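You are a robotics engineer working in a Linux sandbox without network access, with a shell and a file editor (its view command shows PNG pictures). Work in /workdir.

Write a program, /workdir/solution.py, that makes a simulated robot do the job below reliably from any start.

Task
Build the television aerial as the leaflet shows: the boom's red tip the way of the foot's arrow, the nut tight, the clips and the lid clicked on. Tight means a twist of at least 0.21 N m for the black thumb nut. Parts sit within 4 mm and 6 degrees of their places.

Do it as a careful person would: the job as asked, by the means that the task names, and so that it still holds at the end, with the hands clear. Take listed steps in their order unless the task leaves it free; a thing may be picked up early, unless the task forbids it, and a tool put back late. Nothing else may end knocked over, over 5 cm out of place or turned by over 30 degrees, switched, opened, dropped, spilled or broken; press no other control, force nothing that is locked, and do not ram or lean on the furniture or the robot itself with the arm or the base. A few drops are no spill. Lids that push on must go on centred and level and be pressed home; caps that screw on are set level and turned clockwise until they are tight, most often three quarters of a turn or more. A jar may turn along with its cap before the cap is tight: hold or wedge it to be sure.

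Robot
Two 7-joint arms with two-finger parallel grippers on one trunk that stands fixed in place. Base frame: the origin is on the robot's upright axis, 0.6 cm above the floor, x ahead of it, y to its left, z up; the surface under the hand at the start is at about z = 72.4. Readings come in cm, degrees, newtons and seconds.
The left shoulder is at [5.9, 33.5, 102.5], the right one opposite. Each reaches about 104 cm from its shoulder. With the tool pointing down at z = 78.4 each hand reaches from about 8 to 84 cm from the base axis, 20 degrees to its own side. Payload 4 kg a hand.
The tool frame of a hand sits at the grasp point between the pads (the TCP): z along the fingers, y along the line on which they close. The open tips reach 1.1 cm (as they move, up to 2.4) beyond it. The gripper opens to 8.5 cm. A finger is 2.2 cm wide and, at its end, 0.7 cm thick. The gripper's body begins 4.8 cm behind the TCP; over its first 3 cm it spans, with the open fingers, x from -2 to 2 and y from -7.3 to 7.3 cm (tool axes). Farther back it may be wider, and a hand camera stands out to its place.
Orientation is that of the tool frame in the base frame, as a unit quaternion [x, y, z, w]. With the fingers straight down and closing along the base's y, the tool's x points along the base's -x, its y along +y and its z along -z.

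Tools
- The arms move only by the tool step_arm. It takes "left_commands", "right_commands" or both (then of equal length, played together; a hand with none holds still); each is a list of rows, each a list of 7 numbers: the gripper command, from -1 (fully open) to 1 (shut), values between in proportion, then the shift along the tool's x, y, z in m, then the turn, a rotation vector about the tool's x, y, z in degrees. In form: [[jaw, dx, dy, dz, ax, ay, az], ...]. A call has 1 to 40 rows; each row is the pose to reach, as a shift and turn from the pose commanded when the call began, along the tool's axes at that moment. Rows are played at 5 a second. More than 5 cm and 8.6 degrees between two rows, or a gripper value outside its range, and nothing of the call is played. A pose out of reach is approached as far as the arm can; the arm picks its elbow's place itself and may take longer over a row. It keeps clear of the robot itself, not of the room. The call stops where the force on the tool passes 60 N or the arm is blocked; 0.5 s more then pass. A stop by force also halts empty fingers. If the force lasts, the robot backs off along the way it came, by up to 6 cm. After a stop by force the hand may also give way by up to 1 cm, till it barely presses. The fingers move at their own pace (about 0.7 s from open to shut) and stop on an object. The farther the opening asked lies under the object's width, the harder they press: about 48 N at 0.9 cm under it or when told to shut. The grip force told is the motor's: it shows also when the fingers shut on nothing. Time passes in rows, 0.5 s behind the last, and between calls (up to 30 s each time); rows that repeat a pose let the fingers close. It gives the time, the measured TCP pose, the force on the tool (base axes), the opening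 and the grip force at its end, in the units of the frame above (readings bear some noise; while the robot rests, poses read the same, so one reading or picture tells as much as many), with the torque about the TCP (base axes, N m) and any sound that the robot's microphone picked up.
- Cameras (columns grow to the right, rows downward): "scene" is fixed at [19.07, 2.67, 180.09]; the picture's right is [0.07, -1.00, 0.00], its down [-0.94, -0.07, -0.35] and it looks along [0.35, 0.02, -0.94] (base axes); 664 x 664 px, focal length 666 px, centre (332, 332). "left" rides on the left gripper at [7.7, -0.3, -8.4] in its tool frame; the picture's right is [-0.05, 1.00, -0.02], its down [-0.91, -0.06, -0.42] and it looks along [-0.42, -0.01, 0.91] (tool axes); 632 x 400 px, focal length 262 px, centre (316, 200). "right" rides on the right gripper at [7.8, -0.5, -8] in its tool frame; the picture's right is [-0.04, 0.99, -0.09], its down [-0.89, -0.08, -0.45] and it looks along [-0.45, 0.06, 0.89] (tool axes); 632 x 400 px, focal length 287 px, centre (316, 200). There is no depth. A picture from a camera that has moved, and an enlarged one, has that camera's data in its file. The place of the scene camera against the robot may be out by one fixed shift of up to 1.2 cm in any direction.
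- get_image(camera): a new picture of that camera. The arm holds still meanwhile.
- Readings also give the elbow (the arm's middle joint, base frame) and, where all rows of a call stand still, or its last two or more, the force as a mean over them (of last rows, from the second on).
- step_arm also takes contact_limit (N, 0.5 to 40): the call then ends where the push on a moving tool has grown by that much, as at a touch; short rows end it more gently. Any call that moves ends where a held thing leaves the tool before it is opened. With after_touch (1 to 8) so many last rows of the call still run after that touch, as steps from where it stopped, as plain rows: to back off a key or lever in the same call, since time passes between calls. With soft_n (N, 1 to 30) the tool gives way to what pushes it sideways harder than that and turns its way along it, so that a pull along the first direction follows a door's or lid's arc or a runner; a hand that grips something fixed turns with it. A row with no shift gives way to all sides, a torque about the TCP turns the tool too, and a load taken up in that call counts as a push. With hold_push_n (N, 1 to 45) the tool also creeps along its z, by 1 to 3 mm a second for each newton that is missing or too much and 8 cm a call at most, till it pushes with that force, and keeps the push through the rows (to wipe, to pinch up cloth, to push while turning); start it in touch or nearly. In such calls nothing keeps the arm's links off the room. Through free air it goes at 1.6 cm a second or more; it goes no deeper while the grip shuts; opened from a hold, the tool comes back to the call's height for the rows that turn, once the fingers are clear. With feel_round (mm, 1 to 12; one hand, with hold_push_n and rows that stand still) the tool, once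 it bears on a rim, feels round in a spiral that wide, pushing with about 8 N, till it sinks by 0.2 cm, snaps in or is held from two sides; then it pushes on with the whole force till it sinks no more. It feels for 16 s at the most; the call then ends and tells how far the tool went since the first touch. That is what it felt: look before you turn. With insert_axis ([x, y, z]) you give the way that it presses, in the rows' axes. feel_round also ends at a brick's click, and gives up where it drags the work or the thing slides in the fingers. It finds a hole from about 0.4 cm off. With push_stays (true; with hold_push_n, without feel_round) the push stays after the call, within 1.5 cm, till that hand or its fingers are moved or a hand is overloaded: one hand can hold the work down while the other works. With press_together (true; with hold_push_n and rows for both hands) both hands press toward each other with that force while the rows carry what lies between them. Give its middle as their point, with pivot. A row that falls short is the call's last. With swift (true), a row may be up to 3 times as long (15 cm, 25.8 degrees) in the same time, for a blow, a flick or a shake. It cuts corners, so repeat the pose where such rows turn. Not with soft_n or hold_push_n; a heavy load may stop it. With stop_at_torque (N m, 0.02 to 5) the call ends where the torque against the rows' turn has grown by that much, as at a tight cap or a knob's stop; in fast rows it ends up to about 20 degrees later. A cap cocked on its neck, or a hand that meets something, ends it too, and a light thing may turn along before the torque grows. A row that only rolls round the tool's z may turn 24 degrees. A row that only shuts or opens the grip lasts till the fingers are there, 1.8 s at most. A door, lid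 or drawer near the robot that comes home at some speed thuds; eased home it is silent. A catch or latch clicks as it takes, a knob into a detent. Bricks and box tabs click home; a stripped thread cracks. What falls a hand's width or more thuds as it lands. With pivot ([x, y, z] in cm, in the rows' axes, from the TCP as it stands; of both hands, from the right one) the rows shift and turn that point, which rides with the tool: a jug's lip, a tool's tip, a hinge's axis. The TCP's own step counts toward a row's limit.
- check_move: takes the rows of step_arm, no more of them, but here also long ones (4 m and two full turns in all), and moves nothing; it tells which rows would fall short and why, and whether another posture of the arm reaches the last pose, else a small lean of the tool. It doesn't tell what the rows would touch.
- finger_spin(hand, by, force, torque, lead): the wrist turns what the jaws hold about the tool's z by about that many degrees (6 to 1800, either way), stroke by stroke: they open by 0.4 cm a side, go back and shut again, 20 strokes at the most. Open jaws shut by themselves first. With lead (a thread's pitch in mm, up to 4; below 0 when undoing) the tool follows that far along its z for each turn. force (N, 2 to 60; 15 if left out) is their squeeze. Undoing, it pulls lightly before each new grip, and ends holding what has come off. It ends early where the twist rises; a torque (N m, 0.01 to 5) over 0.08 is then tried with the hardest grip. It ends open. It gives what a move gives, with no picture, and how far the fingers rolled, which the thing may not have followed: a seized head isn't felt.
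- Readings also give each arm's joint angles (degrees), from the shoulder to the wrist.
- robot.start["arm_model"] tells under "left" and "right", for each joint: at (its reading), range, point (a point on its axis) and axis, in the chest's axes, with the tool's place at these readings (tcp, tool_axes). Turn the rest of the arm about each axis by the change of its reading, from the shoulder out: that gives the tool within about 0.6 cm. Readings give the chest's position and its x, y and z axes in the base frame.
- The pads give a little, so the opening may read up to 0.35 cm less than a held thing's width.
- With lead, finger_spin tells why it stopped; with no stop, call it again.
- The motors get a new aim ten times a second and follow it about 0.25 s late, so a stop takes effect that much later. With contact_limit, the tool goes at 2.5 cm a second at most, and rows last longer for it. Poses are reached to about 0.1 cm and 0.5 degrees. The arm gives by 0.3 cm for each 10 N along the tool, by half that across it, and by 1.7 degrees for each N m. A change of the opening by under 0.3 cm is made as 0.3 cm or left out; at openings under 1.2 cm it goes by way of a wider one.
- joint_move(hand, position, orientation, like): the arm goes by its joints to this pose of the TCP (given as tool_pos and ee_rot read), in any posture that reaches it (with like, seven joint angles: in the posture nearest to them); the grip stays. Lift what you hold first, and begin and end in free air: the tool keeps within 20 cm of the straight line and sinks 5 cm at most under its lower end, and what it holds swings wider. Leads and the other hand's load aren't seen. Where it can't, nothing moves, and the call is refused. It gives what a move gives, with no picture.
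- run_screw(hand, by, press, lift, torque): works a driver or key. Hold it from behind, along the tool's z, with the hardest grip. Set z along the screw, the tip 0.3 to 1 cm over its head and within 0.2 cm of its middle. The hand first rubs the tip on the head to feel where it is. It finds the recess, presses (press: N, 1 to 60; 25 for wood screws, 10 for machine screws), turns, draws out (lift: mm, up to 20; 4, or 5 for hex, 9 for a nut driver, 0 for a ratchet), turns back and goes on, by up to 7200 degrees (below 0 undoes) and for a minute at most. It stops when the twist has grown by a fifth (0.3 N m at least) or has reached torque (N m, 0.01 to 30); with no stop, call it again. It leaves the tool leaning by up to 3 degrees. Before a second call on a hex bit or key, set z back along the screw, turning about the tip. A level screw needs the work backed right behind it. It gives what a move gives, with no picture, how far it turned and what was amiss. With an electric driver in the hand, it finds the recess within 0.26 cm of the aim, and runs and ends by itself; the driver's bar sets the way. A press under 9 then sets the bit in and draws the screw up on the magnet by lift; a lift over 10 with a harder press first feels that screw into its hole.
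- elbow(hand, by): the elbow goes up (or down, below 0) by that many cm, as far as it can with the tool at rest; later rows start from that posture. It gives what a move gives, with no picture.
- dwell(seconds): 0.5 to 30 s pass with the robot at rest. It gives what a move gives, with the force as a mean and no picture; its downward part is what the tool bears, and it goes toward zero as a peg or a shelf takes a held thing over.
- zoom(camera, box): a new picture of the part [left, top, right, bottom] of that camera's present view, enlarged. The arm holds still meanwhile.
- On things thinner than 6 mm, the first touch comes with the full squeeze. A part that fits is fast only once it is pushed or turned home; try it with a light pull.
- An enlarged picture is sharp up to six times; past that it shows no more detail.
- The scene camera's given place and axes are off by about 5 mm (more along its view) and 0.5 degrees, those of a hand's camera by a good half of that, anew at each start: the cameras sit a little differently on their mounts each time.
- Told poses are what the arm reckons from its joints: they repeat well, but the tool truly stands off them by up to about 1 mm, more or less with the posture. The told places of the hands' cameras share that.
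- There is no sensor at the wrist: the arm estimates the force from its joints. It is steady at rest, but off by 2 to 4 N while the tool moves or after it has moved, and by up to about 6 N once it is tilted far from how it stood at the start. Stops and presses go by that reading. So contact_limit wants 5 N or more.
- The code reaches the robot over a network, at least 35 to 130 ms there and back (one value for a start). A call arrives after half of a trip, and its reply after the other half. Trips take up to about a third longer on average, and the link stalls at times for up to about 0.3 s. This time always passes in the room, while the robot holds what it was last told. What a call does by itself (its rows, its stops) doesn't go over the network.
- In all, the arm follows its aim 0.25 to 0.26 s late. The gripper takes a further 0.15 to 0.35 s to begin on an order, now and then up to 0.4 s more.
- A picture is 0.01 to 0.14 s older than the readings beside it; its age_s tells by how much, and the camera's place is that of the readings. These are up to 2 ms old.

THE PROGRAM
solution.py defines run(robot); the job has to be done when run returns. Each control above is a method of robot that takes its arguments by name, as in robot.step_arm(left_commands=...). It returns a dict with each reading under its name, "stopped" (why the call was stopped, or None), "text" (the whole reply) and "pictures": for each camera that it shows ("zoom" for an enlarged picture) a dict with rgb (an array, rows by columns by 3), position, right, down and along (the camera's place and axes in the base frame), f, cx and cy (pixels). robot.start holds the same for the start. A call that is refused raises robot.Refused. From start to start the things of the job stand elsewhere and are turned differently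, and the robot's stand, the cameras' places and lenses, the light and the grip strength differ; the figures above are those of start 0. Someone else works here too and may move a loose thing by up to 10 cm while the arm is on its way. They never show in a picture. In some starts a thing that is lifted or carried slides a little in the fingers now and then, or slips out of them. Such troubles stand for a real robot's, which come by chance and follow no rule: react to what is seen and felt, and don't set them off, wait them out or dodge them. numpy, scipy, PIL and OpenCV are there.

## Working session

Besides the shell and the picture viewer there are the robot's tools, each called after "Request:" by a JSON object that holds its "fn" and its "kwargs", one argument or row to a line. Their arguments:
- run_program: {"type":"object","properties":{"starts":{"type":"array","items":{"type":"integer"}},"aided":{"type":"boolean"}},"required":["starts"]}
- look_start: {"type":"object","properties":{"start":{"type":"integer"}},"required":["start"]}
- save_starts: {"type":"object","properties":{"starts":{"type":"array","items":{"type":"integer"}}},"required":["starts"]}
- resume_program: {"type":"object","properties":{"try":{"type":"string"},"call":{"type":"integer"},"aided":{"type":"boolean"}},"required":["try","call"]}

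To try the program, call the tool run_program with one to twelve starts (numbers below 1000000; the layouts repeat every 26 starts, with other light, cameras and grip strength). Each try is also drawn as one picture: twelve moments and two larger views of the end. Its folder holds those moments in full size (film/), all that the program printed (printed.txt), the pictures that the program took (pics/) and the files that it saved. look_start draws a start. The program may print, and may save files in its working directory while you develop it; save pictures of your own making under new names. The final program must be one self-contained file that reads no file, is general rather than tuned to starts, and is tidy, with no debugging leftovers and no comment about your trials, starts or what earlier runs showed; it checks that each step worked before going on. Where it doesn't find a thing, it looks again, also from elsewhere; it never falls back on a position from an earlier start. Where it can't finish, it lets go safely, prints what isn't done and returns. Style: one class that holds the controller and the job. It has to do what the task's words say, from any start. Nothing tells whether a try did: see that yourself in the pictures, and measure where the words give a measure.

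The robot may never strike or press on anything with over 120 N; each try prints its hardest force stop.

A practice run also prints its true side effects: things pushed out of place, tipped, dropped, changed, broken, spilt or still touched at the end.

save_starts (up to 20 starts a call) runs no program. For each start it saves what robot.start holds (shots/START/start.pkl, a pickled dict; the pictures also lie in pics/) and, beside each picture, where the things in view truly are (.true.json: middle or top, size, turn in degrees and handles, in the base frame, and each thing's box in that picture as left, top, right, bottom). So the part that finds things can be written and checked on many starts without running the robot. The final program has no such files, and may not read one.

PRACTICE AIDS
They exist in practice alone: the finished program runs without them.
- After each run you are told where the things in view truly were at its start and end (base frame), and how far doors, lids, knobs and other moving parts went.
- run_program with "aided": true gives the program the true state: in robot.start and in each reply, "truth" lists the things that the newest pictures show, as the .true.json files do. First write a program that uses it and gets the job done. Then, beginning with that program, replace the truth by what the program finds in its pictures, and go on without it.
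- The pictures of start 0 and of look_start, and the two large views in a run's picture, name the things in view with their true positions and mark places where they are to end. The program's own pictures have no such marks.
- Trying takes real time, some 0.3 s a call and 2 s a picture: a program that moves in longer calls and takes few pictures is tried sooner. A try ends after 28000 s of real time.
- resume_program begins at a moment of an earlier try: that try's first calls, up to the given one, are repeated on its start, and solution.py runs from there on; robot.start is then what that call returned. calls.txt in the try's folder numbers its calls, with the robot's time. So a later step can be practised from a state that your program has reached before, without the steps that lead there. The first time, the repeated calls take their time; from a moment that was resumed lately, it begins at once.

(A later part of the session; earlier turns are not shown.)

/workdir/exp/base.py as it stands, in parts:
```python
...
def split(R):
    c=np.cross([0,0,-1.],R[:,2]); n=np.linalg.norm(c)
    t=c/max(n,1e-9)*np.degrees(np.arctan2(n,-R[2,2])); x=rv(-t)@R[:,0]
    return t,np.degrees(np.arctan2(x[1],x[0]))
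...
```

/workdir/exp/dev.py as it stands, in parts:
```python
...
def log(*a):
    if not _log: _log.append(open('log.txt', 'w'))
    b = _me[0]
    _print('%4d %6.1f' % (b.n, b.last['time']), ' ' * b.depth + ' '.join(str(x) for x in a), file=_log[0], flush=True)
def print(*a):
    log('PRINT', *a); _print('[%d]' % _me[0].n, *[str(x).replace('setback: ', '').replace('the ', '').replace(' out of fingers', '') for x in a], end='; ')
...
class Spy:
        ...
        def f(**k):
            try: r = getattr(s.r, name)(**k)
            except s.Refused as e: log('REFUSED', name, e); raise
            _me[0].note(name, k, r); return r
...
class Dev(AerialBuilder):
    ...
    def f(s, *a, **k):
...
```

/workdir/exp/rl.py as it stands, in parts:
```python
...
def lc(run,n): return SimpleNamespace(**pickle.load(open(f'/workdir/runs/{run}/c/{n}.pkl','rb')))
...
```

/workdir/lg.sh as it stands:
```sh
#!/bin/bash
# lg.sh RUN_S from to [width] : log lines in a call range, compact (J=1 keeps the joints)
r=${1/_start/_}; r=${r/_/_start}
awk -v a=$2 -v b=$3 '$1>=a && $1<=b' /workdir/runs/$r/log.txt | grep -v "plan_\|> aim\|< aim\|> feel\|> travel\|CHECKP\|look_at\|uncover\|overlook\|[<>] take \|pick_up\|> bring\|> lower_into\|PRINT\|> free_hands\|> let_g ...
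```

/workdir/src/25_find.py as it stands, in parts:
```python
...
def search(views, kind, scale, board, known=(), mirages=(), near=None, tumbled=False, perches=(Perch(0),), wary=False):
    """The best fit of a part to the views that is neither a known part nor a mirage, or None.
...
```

```bash
cd /workdir && cat > lh.sh <<'E'
#!/bin/bash
# high-level log
/workdir/lg.sh $1 $2 $3 ${4:-150} | grep -v "joint\|\. [lr] \|park\|withdraw\|recover\|place_foot\|install\|views_over\|> fetch\|> inspect\|> hunt \|free_place [lr]\|> set_down\|bear_on\|touch" | sed -E 's/ yaw [-0-9.\/]+ tilt [0-9.\/]+ z \[[^]]*\]//; s/ n([0-9]+) mv .*/ n\1/'
E
chmod +x lh.sh; ./lh.sh 032_37 120 150; ./lh.sh 032_37 436 640 | grep -v "refit \(boom\|dipole\|blue\|orange\)"
```

```text
120 < free_place P(61.17 -6.80 73.63 y137.8 t0.0)
121 DROP lidP(61.81 -2.29 76.99 y137.9 t1.0)
123 RAISE the lid slipped out of the fingers
143 find lid [131,137,143] None lidP(61.61 -2.91 73.32 y136.8 t3.4) ERR [ 0.07 0.07 -0.26] cpu 1
143 > carry_foot P(48.81 7.17 73.63 y162.6 t0.1) P(48.81 7.17 73.63 y86.2 t0.0) P(39.52 3.00 72.83 y86.2 t0.0)
148 refit footP(73.03 18.04 73.61 y162.5 t0.1) sc 0.85 ERR [-0.08 0.04 -0.01] sc 0.85 n524
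148 refit balunP(63.36 31.48 73.61 y31.0 t0.6) True sc 0.73 n59
148 > close_on left footP(73.03 18.04 73.61 y162.5 t0.1) 21 1.50
438 find balun [426,432,438] None balunP(39.28 -10.66 81.42 y87.0 t0.2) ERR [0.08 0.04 0.04] cpu 4
439 < bring [right balunP(39.28 -10.66 81.42 y87.0 t0.2)]
439 > check_seated right balunP(39.28 -10.66 81.42 y87.0 t0.2) balun@0 0.40
441 refit_aerial sc 0.84 n1221
441 refit balunP(39.33 -10.67 81.62 y87.0 t1.2) True sc 0.86 n310
444 refit lidP(61.50 -3.05 73.41 y136.3 t4.2) sc 0.25 ERR [-1.25 2.12 -0.18] sc 0.25 n142
444 RAISE the lid isnt where it was
463 find lid [451,457,463] None NONE cpu 19
463 > survey 4.00
525 find lid [469,475,481,487,493,501,507,513,519,525] None NONE cpu 25
525 > survey
587 find lid [532,538,544,550,556,563,569,575,581,587] None lidP(40.95 10.15 77.43 y-176.9 t89.6) ERR [-22.47 15.39 3.13] yaw -176.9/-22.0 tilt 89.6/0
587 > move_aside lidP(40.95 10.15 77.43 y-176.9 t89.6)
590 refit lidP(40.97 9.59 78.03 y-89.8 t87.0) sc 0.61 ERR [-22.45 14.82 3.77] sc 0.60 n134
590 RAISE no way to grip the lid
591 > draw_aerial_from lidP(40.97 9.59 78.03 y-89.8 t87.0)
591 > carry_foot P(33.56 -22.95 72.77 y87.1 t0.3)
595 refit nutP(39.87 2.66 80.21 y87.1 t0.1) sc 0.84 ERR [ 0.07 -0.04 -0.04] sc 0.84 n131
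595 refit lidP(40.97 9.71 78.09 y-74.2 t87.1) True sc 0.62 n68
595 > close_on right nutP(39.87 2.66 80.21 y87.1 t0.1) 2271 1.50
605 refit_aerial sc 0.84 n916
605 > move_aside lidP(40.97 9.71 78.09 y-74.2 t87.1)
609 refit lidP(38.44 10.80 78.81 y-66.8 t94.6) sc 0.35 ERR [-23.55 15.98 4.46] sc 0.36 n232
609 RAISE the lid isnt where it was
628 find lid [616,622,628] None lidP(34.40 -15.64 77.97 y178.3 t86.0) ERR [-29.01 -10.42 3.72] cpu 22
628 > move_aside lidP(34.40 -15.64 77.97 y178.3 t86.0)
632 refit lidP(34.05 -15.97 77.92 y177.9 t76.4) sc 0.79 ERR [-29.34 -10.75 3.78] sc 0.79 n132
632 RAISE no way to grip the lid
633 > move_aside lidP(34.05 -15.97 77.92 y177.9 t76.4)
636 refit lidP(34.04 -16.34 77.91 y177.3 t76.9) sc 0.81 ERR [-29.36 -11.12 3.77] sc 0.81 n116
636 RAISE no way to grip the lid
637 > move_aside lidP(34.04 -16.34 77.91 y177.3 t76.9)
640 refit lidP(34.04 -16.38 77.90 y177.7 t76.9) sc 0.81 ERR [-29.36 -11.16 3.76] sc 0.81 n122
640 RAISE no way to grip the lid
```

```bash
cd /workdir && ./lh.sh 032_48 212 440 | grep -v "refit \(boom\|dipole\|blue\|orange\|foot\)"; grep "\. finge" runs/032_start48/log.txt | sed -E 's/ +/ /g; s/ J \[.*E \[[^]]*\]//; s/\{.*\}//' | cut -c1-200; ./lg.sh 032_48 243 262 130 | grep "\. [lr] "
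```

```text
213 DROP nutP(43.23 0.18 83.53 y20.6 t0.3)
215 RAISE the nut slipped out of the fingers
220 refit nutP(36.72 3.32 81.21 y87.2 t2.1) sc 0.42 ERR [-17.59 -10.05 6.4 ] sc 0.42 n146
220 RAISE the nut isnt where it was
241 find nut [229,235,241] None nutP(53.95 12.65 75.51 y57.8 t88.3) ERR [ 0.12 -0. -0.17] cpu 1
245 refit nutP(53.88 12.44 75.60 y56.7 t89.6) sc 0.87 ERR [ 0.07 -0.21 -0.1 ] sc 0.87 n170
245 > close_on left nutP(53.88 12.44 75.60 y56.7 t89.6) 162 1.50
249 > hand_over left P(36.94 2.94 80.63 y87.2 t0.3)
254 refit_held nutP(53.65 1.41 82.59 y-90.1 t45.5) sc 0.82 n106
254 > close_on right nutP(53.65 1.41 82.59 y-90.1 t45.5) 1404 1.60
260 < hand_over right
260 < fetch right cpu 2.0
260 > seat right nut@0
265 refit_held nutP(36.88 2.86 83.44 y-33.0 t0.6) sc 0.85 n144
265 refit_aerial sc 0.79 n479
267 < bring [right nutP(36.86 3.12 81.36 y-32.5 t0.2)] cpu 2.4
267 > tighten right
272 . finge r 0 {by: 1800,lead: 1.0,torque: 0.45} T(36.81 3.26 84.12 y17 l0,1) F [-3.3,1.1,-0.1] w 0.0 g 62.8 STOP the grip shut on nothing [fingers r
276 < tighten False
276 > check_seated right nutP(36.86 3.12 81.36 y-32.5 t0.2) nut@0 0.40
279 refit_aerial sc 0.86 n690
279 refit nutP(36.96 3.04 80.48 y87.4 t0.2) False sc 0.34 n132
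279 RAISE the nut isnt in its seat
301 find nut [289,295,301] None NONE cpu 10
301 > survey 4.00
363 find nut [308,314,320,326,332,339,345,351,357,363] None NONE cpu 14
363 > survey
425 find nut [370,376,382,388,394,401,407,413,419,425] None nutP(35.69 -5.38 82.97 y-1.3 t94.3) ERR [-41.22 12.8 7.91] yaw -1.3/106.0 tilt 94.3/40 z [
429 refit nutT(36.13 -5.81 82.17 y-179 l65,-3) sc 0.64 ERR [-40.87 12.35 6.79] sc 0.41 n166
429 > close_on right nutT(36.13 -5.81 82.17 y-179 l65,-3) 162 1.50
432 RAISE the nut isnt where it seemed
 272 410.6 . finge r 0  T(36.81 3.26 84.12 y17 l0,1) F [-3.3, 1.1, -0.1] Tz 0.09 w 0.0 g 62.8 STOP the grip shut on nothing ['fingers rolled: 220.0', 'strokes: 2']
246 . l 2 T(54.54 13.39 83.72 y58 l0,2) F [0.0,0.4,0.5] w 4.32 g 0.1 
247 . l 17 {6.0} T(54.53 13.38 77.36 y57 l-0,0) F [0.1,-0.1,0.5] w 4.32 g 0.1 
248 . l 2 T(54.54 13.38 77.44 y57 l-0,0) F [0.5,-0.2,0.4] w 2.76 g 90.7 
249 . l 11 {10.0} T(54.51 13.41 81.44 y57 l-0,0) F [0.0,0.5,-0.4] w 2.76 g 91.0 
255 . r 2 T(53.76 -5.51 89.26 y-0 l0,45) F [-0.5,1.4,-1.8] w 4.37 g 0.2 
256 . r 18 {6.0} T(53.66 -0.67 84.61 y-0 l-0,46) F [-0.9,1.2,-1.3] w 4.37 g 0.1 
257 . r 2 T(53.68 -0.69 84.62 y-0 l-0,46) F [-0.9,0.8,-1.4] w 2.76 g 91.2 
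258 . l 2 T(53.79 1.66 84.76 y-90 l0,-45) F [0.1,0.1,-0.2] w 4.56 g 0.0 
259 . l 6 T(53.81 6.37 89.31 y-90 l0,-45) F [0.8,-0.2,-2.4] w 4.56 g 0.1 
```

```bash
cd /workdir && ./lg.sh 032_48 263 268 260 | grep -v joint | sed -E 's/ mv \[[^]]*\]//g' | head -7; cat > exp/nutleft.py <<'E'
import glob,re,pickle,os
from rl import *
for d in sorted(glob.glob('/workdir/runs/0[23]*_start*/log.txt')):
    run=d.split('/')[3]; L=open(d).read().split('\n'); foot=held=None
    for i,l in enumerate(L):
        m=re.search(r'refit footP\((\S+) (\S+) (\S+) ',l)
        if m: foot=np.array(m.groups(),float)
        m=re.search(r'< bring \[\w+ nutP\((\S+) (\S+) (\S+) ',l)
        if m and 'touch' in L[i-1]+L[i-2]+L[i-3]:
            s=lc(run,max(int(f[:-4]) for f in os.listdir(f'/workdir/runs/{run}/c'))).scale; p=np.array(m.groups(),float)
            rolled=0; res='?'
            for k in L[i:i+60]:
                r=re.search(r'fingers rolled: ([\d.]+)',k)
                if r: rolled+=float(r[1])
                if '< tighten' in k: res=k.split()[4][0]; break
            print('%.2f %s %d %s'%(p[2]-foot[2]-7*s,res,rolled,run[1:3]+'_'+run[9:]))
E
cd exp; python3 nutleft.py | sort -n | paste - - - - - - 
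```

```text
265 refit_held nutP(36.88 2.86 83.44 y-33.0 t0.6) sc 0.85 n144 0.2 sc 0.86 n132 0.4 ERR [-0.11 -0.04 -0.18] yaw -33.0/152.0 tilt 0.6/0 z [83.6,85.4]
265 refit_aerial sc 0.79 n479 0.2 [ERR [0.06 0.01 0.04] yaw 87.3/87.0 tilt 0.3/0 z [79.0,80.9]]
265 refit footP(36.93 3.09 73.63 y87.3 t0.1) True sc 0.76 n332 0.3 ERR [0.02 0.09 0.03] yaw 87.3/87.0 tilt 0.1/0 z [73.5,81.6]
266 . r 1 T(37.00 3.18 85.22 y57 l0,-0) F [-2.2,1.6,-0.2] w 2.76 g 90.9 
267 . r 13 {7.0} T(36.92 3.21 84.31 y57 l0,0) F [-2.0,0.0,-0.7] w 2.76 g 90.8 STOP row 9: touch 
267 < bring [right nutP(36.86 3.12 81.36 y-32.5 t0.2)] cpu 2.4
267 > tighten right
0.29 T 1937 24_44	0.30 T 1794 24_47	0.30 T 3044 21_55	0.31 T 1937 26_70	0.32 T 1799 26_47	0.32 T 1832 20_8
0.33 T 1781 32_86	0.33 T 1784 32_38	0.33 T 1920 27_29	0.34 T 1863 21_58	0.34 T 2038 21_60	0.35 T 1921 20_3
0.36 T 1978 26_72	0.37 T 1843 27_32	0.38 T 1794 26_73	0.38 T 1811 20_12	0.38 T 2296 24_68	0.39 T 2116 21_53
0.39 T 2133 24_49	0.39 T 2402 31_27	0.40 T 2204 32_66	0.41 T 2142 26_76	0.41 T 2147 23_24	0.41 T 2717 23_41
0.42 T 2296 23_42	0.43 T 2153 23_23	0.46 T 2520 26_71	0.47 T 2122 32_50	0.47 T 2204 23_40	0.48 T 2462 27_28
0.48 T 2685 24_51	0.49 T 2171 32_75	0.49 T 2312 20_0	0.49 T 2455 32_77	0.50 T 2432 23_25	0.51 T 2382 21_59
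0.51 T 2456 20_2	0.53 T 2306 23_22	0.55 T 2381 24_67	0.55 T 2752 24_45	0.56 T 2388 27_31	0.56 T 4123 32_85
0.57 T 2442 27_30	0.57 T 2620 23_43	0.58 T 2392 20_7	0.58 T 2392 21_57	0.58 T 2631 21_62	0.59 T 2493 27_35
0.59 T 3094 20_10	0.61 T 2399 20_11	0.61 T 2470 21_61	0.61 T 2605 24_65	0.62 T 2606 23_39	0.63 T 2621 29_36
0.64 T 2666 26_69	0.65 T 2392 27_33	0.66 T 2611 26_65	0.78 F 210 24_67	0.78 F 2503 26_74	0.79 T 2606 32_37
0.81 F 220 32_48	0.84 T 2620 20_4				
```

```bash
cd /workdir && ls && wc -l src/* && cat mk.sh && cat ed.py && cat lg.sh lh.sh
```

```text
__pycache__
ed.py
exp
lg.sh
lh.sh
mk.sh
mont.py
pics
runs
shots
solution.py
src
start0
tmp
  214 src/10_geom.py
   85 src/15_parts.py
  113 src/20_vision.py
  269 src/25_find.py
  199 src/30_plan.py
  905 src/40_job.py
 1785 total
#!/bin/bash
# mk.sh            -> final solution
# mk.sh dev [more] -> with the dev appendix (and further files)
cd /workdir
cat src/*.py > solution.py
if [ "$1" = dev ]; then shift; cat exp/dev.py "$@" >> solution.py; fi
python3 -m py_compile solution.py && wc -l solution.py
"""tiny edit helper: rep(file, old, new)"""
import glob
def rep(old,new,f=None):
    fs=[f] if f else [g for g in sorted(glob.glob('/workdir/src/*.py')) if old in open(g).read()]
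    assert len(fs)==1,(fs,old[:80])
    s=open(fs[0]).read(); assert s.count(old)==1,(s.count(old),old[:80]); open(fs[0],'w').write(s.replace(old,new))
def setdef(new,after=None):
    """replace the def (function or method) of the same name, or insert after the def named `after`"""
    import re
    new=new.strip('\n')+'\n'
    m=re.search(r'^( *)def (\w+)\(',new,re.M); ind,name=m.groups()
    pat=re.compile(r'^(?:'+ind+r'@.*\n)*'+ind+r'def '+(after or name)+r'\(.*\n(?:(?:'+ind+r' .*)?\n)*?(?=\n*(?:'+(' {0,%d}'%len(ind))+r'\S|\Z))',re.M)
    for g in sorted(glob.glob('/workdir/src/*.py')):
        s=open(g).read(); k=pat.search(s)
        if k:
            s=s[:k.end()]+('\n' if ind else '\n\n')+new+s[k.end():] if after else s[:k.start()]+new+s[k.end():]
            open(g,'w').write(s); return
    raise KeyError(after or name)
def deldef(name,ind='    '):
    import re
    pat=re.compile(r'^(?:'+ind+r'@.*\n)*'+ind+r'def '+name+r'\(.*\n(?:(?:'+ind+r' .*)?\n)*',re.M)
    for g in sorted(glob.glob('/workdir/src/*.py')):
        s=open(g).read(); k=pat.search(s)
        if k: open(g,'w').write(s[:k.start()]+s[k.end():]); return
    raise KeyError(name)
#!/bin/bash
# lg.sh RUN_S from to [width] : log lines in a call range, compact (J=1 keeps the joints)
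r=${1/_start/_}; r=${r/_/_start}
awk -v a=$2 -v b=$3 '$1>=a && $1<=b' /workdir/runs/$r/log.txt | grep -v "plan_\|> aim\|< aim\|> feel\|> travel\|CHECKP\|look_at\|uncover\|overlook\|[<>] take \|pick_up\|> bring\|> lower_into\|PRINT\|> free_hands\|> let_go" | sed -E 's/ +/ /g; s/, /,/g; s/step_ //; s/ cpu 0\.[0-9]//; s/\x27//g; s/^ ?([0-9]+) [0-9.]+/\1/; s/ Tz [-0-9.]+//; s/contact_limit: //; s/ \((left|right) hand\)//' | ( [ -n "$J" ] && cat || sed -E 's/ J \[.*E \[[^]]*\]//' ) | cut -c1-${4:-190}
#!/bin/bash
# high-level log
/workdir/lg.sh $1 $2 $3 ${4:-150} | grep -v "joint\|\. [lr] \|park\|withdraw\|recover\|place_foot\|install\|views_over\|> fetch\|> inspect\|> hunt \|free_place [lr]\|> set_down\|bear_on\|touch" | sed -E 's/ yaw [-0-9.\/]+ tilt [0-9.\/]+ z \[[^]]*\]//; s/ n([0-9]+) mv .*/ n\1/'
```

```bash
cd /workdir && sed -n 1,330p src/40_job*
```

```text
# ---------------------------------------------------------------- the controller and the job

ROUGH_LEVEL = 73.5  # the table's height, give or take 2 cm, till the board is measured
SEEN = 0.58  # the score from which a fit counts
NUT_TORQUE = 0.45
TRIES = 10

# A step of the leaflet: the part, what it goes on, its seat there, and how far above the seat it enters.
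Step = namedtuple("Step", "kind base seat entry")
STEPS = [Step("boom", "foot", (0, 0, 5.5), 2.6), Step("nut", "foot", (0, 0, 7.0), 1.1),
         *[Step(kind, "boom", (RIBS[kind][0], 0, 0.45), 1.1) for kind in ("dipole", "reflector")],
         Step("balun", "dipole", (0, 0, 1.93), 1.4), Step("lid", "dipole", (0, 0, 2.85), 0.6),
         *[Step(kind, "boom", (x, 0, 0.45), 1.1) for kind in ("blue", "yellow", "orange") for x in RIBS[kind]]]


class AerialBuilder:
    """Drives the robot through the leaflet's steps. A step that goes wrong raises RuntimeError and is tried again."""

    def __init__(self, robot):
        self.robot, self.last = robot, dict(robot.start)
        self.arms = {hand: arm_of(robot.start, hand) for hand in SIDE_OF}
        self.opening = dict.fromkeys(SIDE_OF, WIDE_OPEN)
        self.mount_error = {hand: np.eye(4) for hand in SIDE_OF}
        self.held = {}
        self.parts, self.reserved, self.mirages, self.misses = [], [], [], []
        self.board = self.site = self.scale = self.room = None
        self.clicks = self.setbacks = 0
        self.aerial_moved = False

    # ------------------------------------------------------------ what is known of the parts

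    def part(self, kind):
        return next(part for part in self.parts if part.kind == kind)

    def known(self, *apart_from):
        return [part for part in self.parts if part.known and all(part is not other for other in apart_from)]

    def built(self):
        return [part for part in self.parts if part.built]

    def lose(self, part, how):
        """Gives a part up as missing. If a hunt's find hasn't been borne out since, it was a mirage."""
        self.mirages += [body(part.model, part.pose)] * part.doubted
        part.known = part.built
        self.aerial_moved |= part.built
        raise RuntimeError(f"the {part.kind} {how}")

    # ------------------------------------------------------------ readings and moves

    def call(self, name, **arguments):
        """Calls a control of the robot, and keeps track of clicks and of what the hands hold."""
        reply = getattr(self.robot, name)(**arguments)
        self.last.update(reply)
        self.clicks += any(sound in str(reply.get("heard")) for sound in ("snap", "click"))
        for hand, part in list(self.held.items()):
            motion = self.pose(hand) @ inv(part.pose @ part.grip)
            for carried in self.built() if part.built else [part]:
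                carried.pose = motion @ carried.pose
            if self.width(hand) < 0.25 or "left the tool" in str(reply["stopped"]):
                self.lose(self.held.pop(hand), "slipped out of the fingers")
        return reply

    def pose(self, hand):
        pose = shift(*self.last[f"{hand}_tool_pos"])
        pose[:3, :3] = Rotation.from_quat(self.last[f"{hand}_ee_rot"]).as_matrix()
        return pose

    def joints(self, hand):
        return np.array(self.last[f"{hand}_joint angles"])

    def width(self, hand):
        return self.last[f"{hand}_width"]

    def push(self, hand):
        return self.last[f"{hand}_contact_force"][2]

    def play(self, hand, rows, **options):
        """Plays rows of shifts (cm) and turns; tells whether the call was stopped."""
        jaw = np.clip(1 - 2 * self.opening[hand] / WIDE_OPEN, -1, 1)
        rows = np.c_[np.full(len(rows), jaw), np.multiply(rows, [0.01] * 3 + [1] * 3)].round(6)
        return bool(self.call("step_arm", **{f"{hand}_commands": rows.tolist()}, **options)["stopped"])

    def follow(self, hand, path, stride=3.0, **options):
        """Moves the tool along the poses; tells whether it was stopped or fell short."""
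        start = self.pose(hand)
        poses = paced([start, *path], stride)
        for chunk in np.array_split(poses, -(-len(poses) // 40)):
            rows, start = [[*step[:3, 3], *turn_of(step)] for step in inv(start) @ chunk], chunk[-1]
            if self.play(hand, rows, **options) or apart(self.pose(hand), start) > 3.0:
                return True
        return False

    def swing(self, hand, angles):
        """Goes to the joint angles, which keeps the elbow up; tells whether it was stopped."""
        path = list(joint_path(self.arms[hand], self.joints(hand), angles))
        try:
            return bool(self.call("joint_move", hand=hand, position=path[-1][:3, 3].tolist(), like=angles.tolist(),
                                  orientation=Rotation.from_matrix(path[-1][:3, :3]).as_quat().tolist())["stopped"])
        except self.robot.Refused:
            return self.follow(hand, path)

    def feel(self, hand, goal, force=6.0, stride=0.35):
        """Moves gently toward the goal; tells whether it met something."""
        return self.follow(hand, [goal], stride, contact_limit=force)

    def jaws(self, hand, opening):
        if abs(opening - self.opening[hand]) > 0.05:
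            self.opening[hand] = opening
            self.play(hand, np.zeros((2, 6)))

    def back_off(self, hand, way=STAND_OFF):
        self.follow(hand, [self.pose(hand) @ shift(z=-way)], 2.0)

    def lift(self, hand, height):
        self.follow(hand, [shift(z=height) @ self.pose(hand)], 1.2)

    # ------------------------------------------------------------ keeping clear

    def floor(self, sunk=0.0):
        return body(self.room.floor, self.board.pose @ shift(z=-BOARD_THICKNESS - sunk))

    def hand_body(self, hand):
        return body(hand_model(round(self.width(hand), 1)), self.pose(hand))

    def obstacles(self, apart_from):
        return self.known(apart_from) + [self.room]

    def load(self, hand, tool):
        """The hand and what it holds, with the tool at the given pose."""
        bodies = [body(self.hand_body(hand).model, tool)]
        if hand in self.held:
            bodies.append(body(self.held[hand].model, tool @ inv(self.held[hand].grip)))
        return bodies

    def route(self, hand, goal):
        """The lowest free way to the goal, as joint angles; with no room to turn on it, by way of mid-table."""
        arm, start, others = self.arms[hand], self.pose(hand), [self.hand_body(OTHER[hand])]
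        if self.room is not None:
            others += self.obstacles(self.held.get(hand)) + [self.board, self.floor()]
        ends = [(pose, clearance(self.load(hand, pose), others) - 0.3) for pose in (start, goal)]

        def is_free(stops, widening):
            """Near the ends the way may be as tight as they are; away from them the margin widens."""
            for pose in joint_path(arm, *stops):
                margin = min(1.8, *(room + widening * np.linalg.norm((pose - end)[:2, 3]) for end, room in ends))
                if clearance(self.load(hand, pose), others, margin) < margin:
                    return False
            return True

        def way_out(angles):
            """From under something that overhangs, the hand first goes back or sideways."""
            tool = stance(arm, angles).tool
            steps = [way * far for far in (0, 4, 8, 12, 16) for way in (-tool[:3, 2], *np.eye(2, 3), *-np.eye(2, 3))]
            for step in steps[4:]:
                out = joint_angles(arm, shift(*step) @ tool, angles)
                if (is_free([angles, out], 0.0) and clearance(self.load(hand, stance(arm, out).tool), others) > 0
                        and is_free([out, raised(arm, out, ROUGH_LEVEL + 24)], 0.15)):
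                    return out
            return angles

        first, last, (low, high) = self.joints(hand), elbow_up(arm, goal), sorted((start[2, 3], goal[2, 3]))
        leaving, arriving, middle = way_out(first), way_out(last), elbow_up(arm, tool_pose((48, 20 * arm.side, low), 0))
        for vias in ([], [np.r_[middle[:6], angles[6]] for angles in (first, last)]):
            for height in (low, *np.arange(high if high < low + 8 else low + 4, ROUGH_LEVEL + 38, 3.0)):
                stops = [leaving, *(raised(arm, angles, height) for angles in (leaving, *vias, arriving)), arriving]
                if is_free(stops, 0.15):
                    return [b for a, b in zip([first, *stops], [*stops, last]) if np.any(a != b)]
        raise RuntimeError(f"no free way for the {hand} hand")

    def travel(self, hand, goal):
        """Takes the hand through free air to the goal."""
        if any(self.swing(hand, angles) for angles in self.route(hand, goal)) or apart(self.pose(hand), goal) > 2.0:
            raise RuntimeError(f"the {hand} hand was held up on its way")

    def park(self, hand):
        goal = tool_pose((40, 42, 103) if hand == "left" else (62, -29, 104), 0)
        if apart(self.pose(hand), goal) > 3:
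            self.travel(hand, goal)

    # ------------------------------------------------------------ looking

    def view(self, hand, picture):
        camera = shift(*picture["position"])
        camera[:3, :3] = Rotation.from_matrix(np.c_[picture["right"], picture["down"], picture["along"]]).as_matrix()
        fingers = body(hand_model(round(self.width(hand), 1), False), self.pose(hand))
        return make_view(picture, hand, camera @ self.mount_error[hand], [fingers, self.hand_body(OTHER[hand])])

    def zoom(self, hand, corner, size):
        return self.call("zoom", camera=hand, box=np.r_[corner, corner + size].astype(int).tolist())["pictures"]["zoom"]

    def sharp_view(self, hand):
        """The camera's whole view, put together from four enlarged quarters."""
        whole = self.call("get_image", camera=hand)["pictures"][hand]["rgb"]
        height, width = whole.shape[0] // 2, whole.shape[1] // 2
        rgb = np.zeros((4 * height, 4 * width, 3), np.float32)
        for x, y in ((width, height), (0, height), (width, 0), (0, 0)):
            quarter = self.zoom(hand, np.array([x, y]), (width, height))
            gain = whole[y:y + height, x:x + width].mean((0, 1)) / quarter["rgb"].mean((0, 1))
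            rgb[2 * y:2 * (y + height), 2 * x:2 * (x + width)] = np.minimum(quarter["rgb"] * gain, 255)
        return self.view(hand, {**quarter, "rgb": rgb})

    def close_views(self, hand, point, span):
        """The camera's view, and an enlarged one that takes in the span round the point."""
        wide = self.view(hand, self.call("get_image", camera=hand)["pictures"][hand])
        whole = np.array(wide.tone.shape[1::-1])
        size = whole * np.clip(span * wide.f / np.linalg.norm(point - wide.eye) / whole[1], 0.2, 0.7)
        corner = np.clip(project(wide, point) - size / 2, 0, whole - size)
        return [wide, self.view(hand, self.zoom(hand, corner, size))]

    def calibrate(self, hand):
        """Finds how the camera really sits on the hand, from the finger pads at three openings."""
        side, pairs = SIDE_OF[hand], []
        self.park(OTHER[hand])
        self.travel(hand, tool_pose((40, 12 * side, ROUGH_LEVEL + 13), -90 * side))
        for opening in (2.0, 5.0, WIDE_OPEN):
            self.jaws(hand, opening)
            view = self.sharp_view(hand)
            view.screens = []
            pairs.append((pad_model(self.width(hand)), view))
        tool = self.pose(hand)
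        found = max((fit(pairs, tool @ shift(z=z), 0.3, 0.3, carry(inv(tool), view.eye)) for z in (0, -0.4, 0.4)),
                    key=lambda found: found.score)
        if found.score > 0.75:
            self.mount_error[hand] = self.mount_error[hand] @ inv(view.camera) @ tool @ inv(found.pose) @ view.camera

    def overlook(self, hand, x, y, yaw=0.0):
        self.park(OTHER[hand])
        self.travel(hand, tool_pose((x, y, ROUGH_LEVEL + 30), yaw, (8 + x / 7, 0)))
        self.jaws(hand, WIDE_OPEN)
        return self.sharp_view(hand)

    def survey(self, offset=0.0):
        """Views of the whole table from above."""
        return [self.overlook(hand, x - offset, y + offset, -4 * offset)
                for hand, inner, outer in (("right", -8, -29), ("left", 14, 36))
                for x, y in ((36, (inner + outer) / 2), (54, inner), (71, inner), (71, outer), (54, outer))]

    def views_over(self, point):
        """Views from above of the table round the point, taken with an empty hand."""
        x, y = np.clip(point[0] - 6, 32, 66), np.clip(point[1], -22, 40)
        hand = min(SIDE_OF, key=lambda hand: (hand in self.held, SIDE_OF[hand] * (3 - y)))
        return [self.overlook(hand, x + ahead, y + aside) for ahead, aside in ((5, -7), (-3, 0), (5, 8))]

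    def take_stock(self):
        """Measures the kit's size, the board and the room round it, and finds the parts."""
        views = self.survey(2.0 * (self.setbacks % 3))
        foot = measure_foot(views, ROUGH_LEVEL)
        if foot is None:
            raise RuntimeError("the foot is nowhere to be seen")
        board = self.board = find_board(views, foot.pose[2, 3])
        depth, length = board.half
        board.model = make_model([box(depth + 0.3, length + 0.3, (-BOARD_THICKNESS, 0))], pitch=1.0)
        self.room = find_room(views, board)
        self.room.floor = make_model([box(100, 100, (-20, 0))], pitch=30.0)
        site = board.pose @ shift(-depth - 12.5, 0, -BOARD_THICKNESS) @ turn(z=90)
        self.site = site @ shift((3.0 - site[1, 3]) / site[1, 0])
        self.scale = round(foot.scale, 3)
        boom = search(views, "boom", self.scale, board)
        if boom is not None:
            sized = fit([(part_model("boom", self.scale), view) for view in views], boom.pose, 0.2, 0.2, stretch=0.01)
            self.scale = round(self.scale * (1 + 2 * sized.growth) / 3, 3)
        self.parts = [SimpleNamespace(kind=kind, model=part_model(kind, self.scale), pose=None, known=False,
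                                      doubted=False, built=False, clicks=np.inf, presses=0)
                      for kind in PATCHES for _ in RIBS.get(kind, [0])]
        self.part("foot").pose, self.part("foot").known = foot.pose, True
        missing = [part for part in self.parts[1:] if not self.find(part, views)]
        views.clear()
        if missing:
            views = self.survey(4.0)
            for part in missing:
                self.find(part, views)

    def find(self, part, views, **options):
        """Seeks a part in wide views; tells whether it was found."""
        found = search(views, part.kind, self.scale, self.board, self.known(), mirages=self.mirages, **options)
        if found is not None:
            part.pose, part.known = found.pose, True
        return part.known

    def hunt(self, part):
        """Looks for a missing part, however it lies: from above where it was last, then all over the table."""
        near, part.pose, part.doubted = None if part.pose is None else part.pose[:3, 3], None, True
        looks = [partial(self.views_over, near)] * (near is not None) + [partial(self.survey, 4.0), self.survey]
        perches = [Perch(0)] + [Perch(7.0 * self.scale)] * self.part("boom").built
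        if part.kind == "nut":  # it is as dark as the foot's plate
            plate = np.array(list(itertools.product(np.linspace(-7, 7, 8), np.linspace(-4.2, 4.2, 5), [2.3])))
            perches.insert(1, Perch(1.2 * self.scale, carry(self.part("foot").pose, plate * self.scale)))
        for look in looks:
            if self.find(part, look(), near=near, tumbled=True, perches=perches, wary=look is not looks[-1]):
                return
        self.mirages = []
        raise RuntimeError(f"the {part.kind} is nowhere to be seen")

    def move_aerial(self, motion):
        for part in self.built():
            part.pose = motion @ part.pose

    def hunt_aerial(self):
        """Finds what is built so far after it has been moved."""
        base = self.part("boom" if self.part("boom").built else "foot")
        found = search(self.views_over(base.pose[:3, 3]), base.kind, self.scale, self.board,
                       perches=[Perch(apart(base.pose, self.part("foot").pose))])
        if found is not None:
            self.move_aerial(found.pose @ inv(base.pose))
        self.aerial_moved = False

    def past_others(self, part, views):
        """The views, with the part's neighbours as things that may hide it."""
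        return [screened(view, [other for other in self.known(part) if apart(other.pose, part.pose) < 25])
                for view in views]

    def refit(self, part, views, slack, angle):
        """Corrects a part's pose; tells whether the views show it there."""
        pairs = [(part.model, view) for view in self.past_others(part, views)]
        found = fit(pairs, part.pose, slack, tilt_doubt(part.kind, angle), part.model.middle)
        seen = found.count >= 40 and found.score > SEEN
        if seen:
            part.pose = found.pose
        return seen

    def refit_held(self, hand, views, sideways=0.05):
        """Measures how the held part sits between the pads now."""
        part, tool = self.held[hand], self.pose(hand)
        pinch = carry(part.grip, (0, 0, tip_reach(part.width) - 0.6))
        roll = 0.5 if part.width > FIRM else 4.0
        found = max((fit([(part.model, view) for view in views], part.pose, (slack, sideways, slack),
                         (roll, 12 * slack, 10 * sideways), pinch, axes=tool[:3, :3]) for slack in (0.15, 0.6)),
                    key=lambda found: round(found.score, 2))
        if found.score < SEEN:
            raise RuntimeError(f"the {part.kind} has shifted in the fingers")
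```

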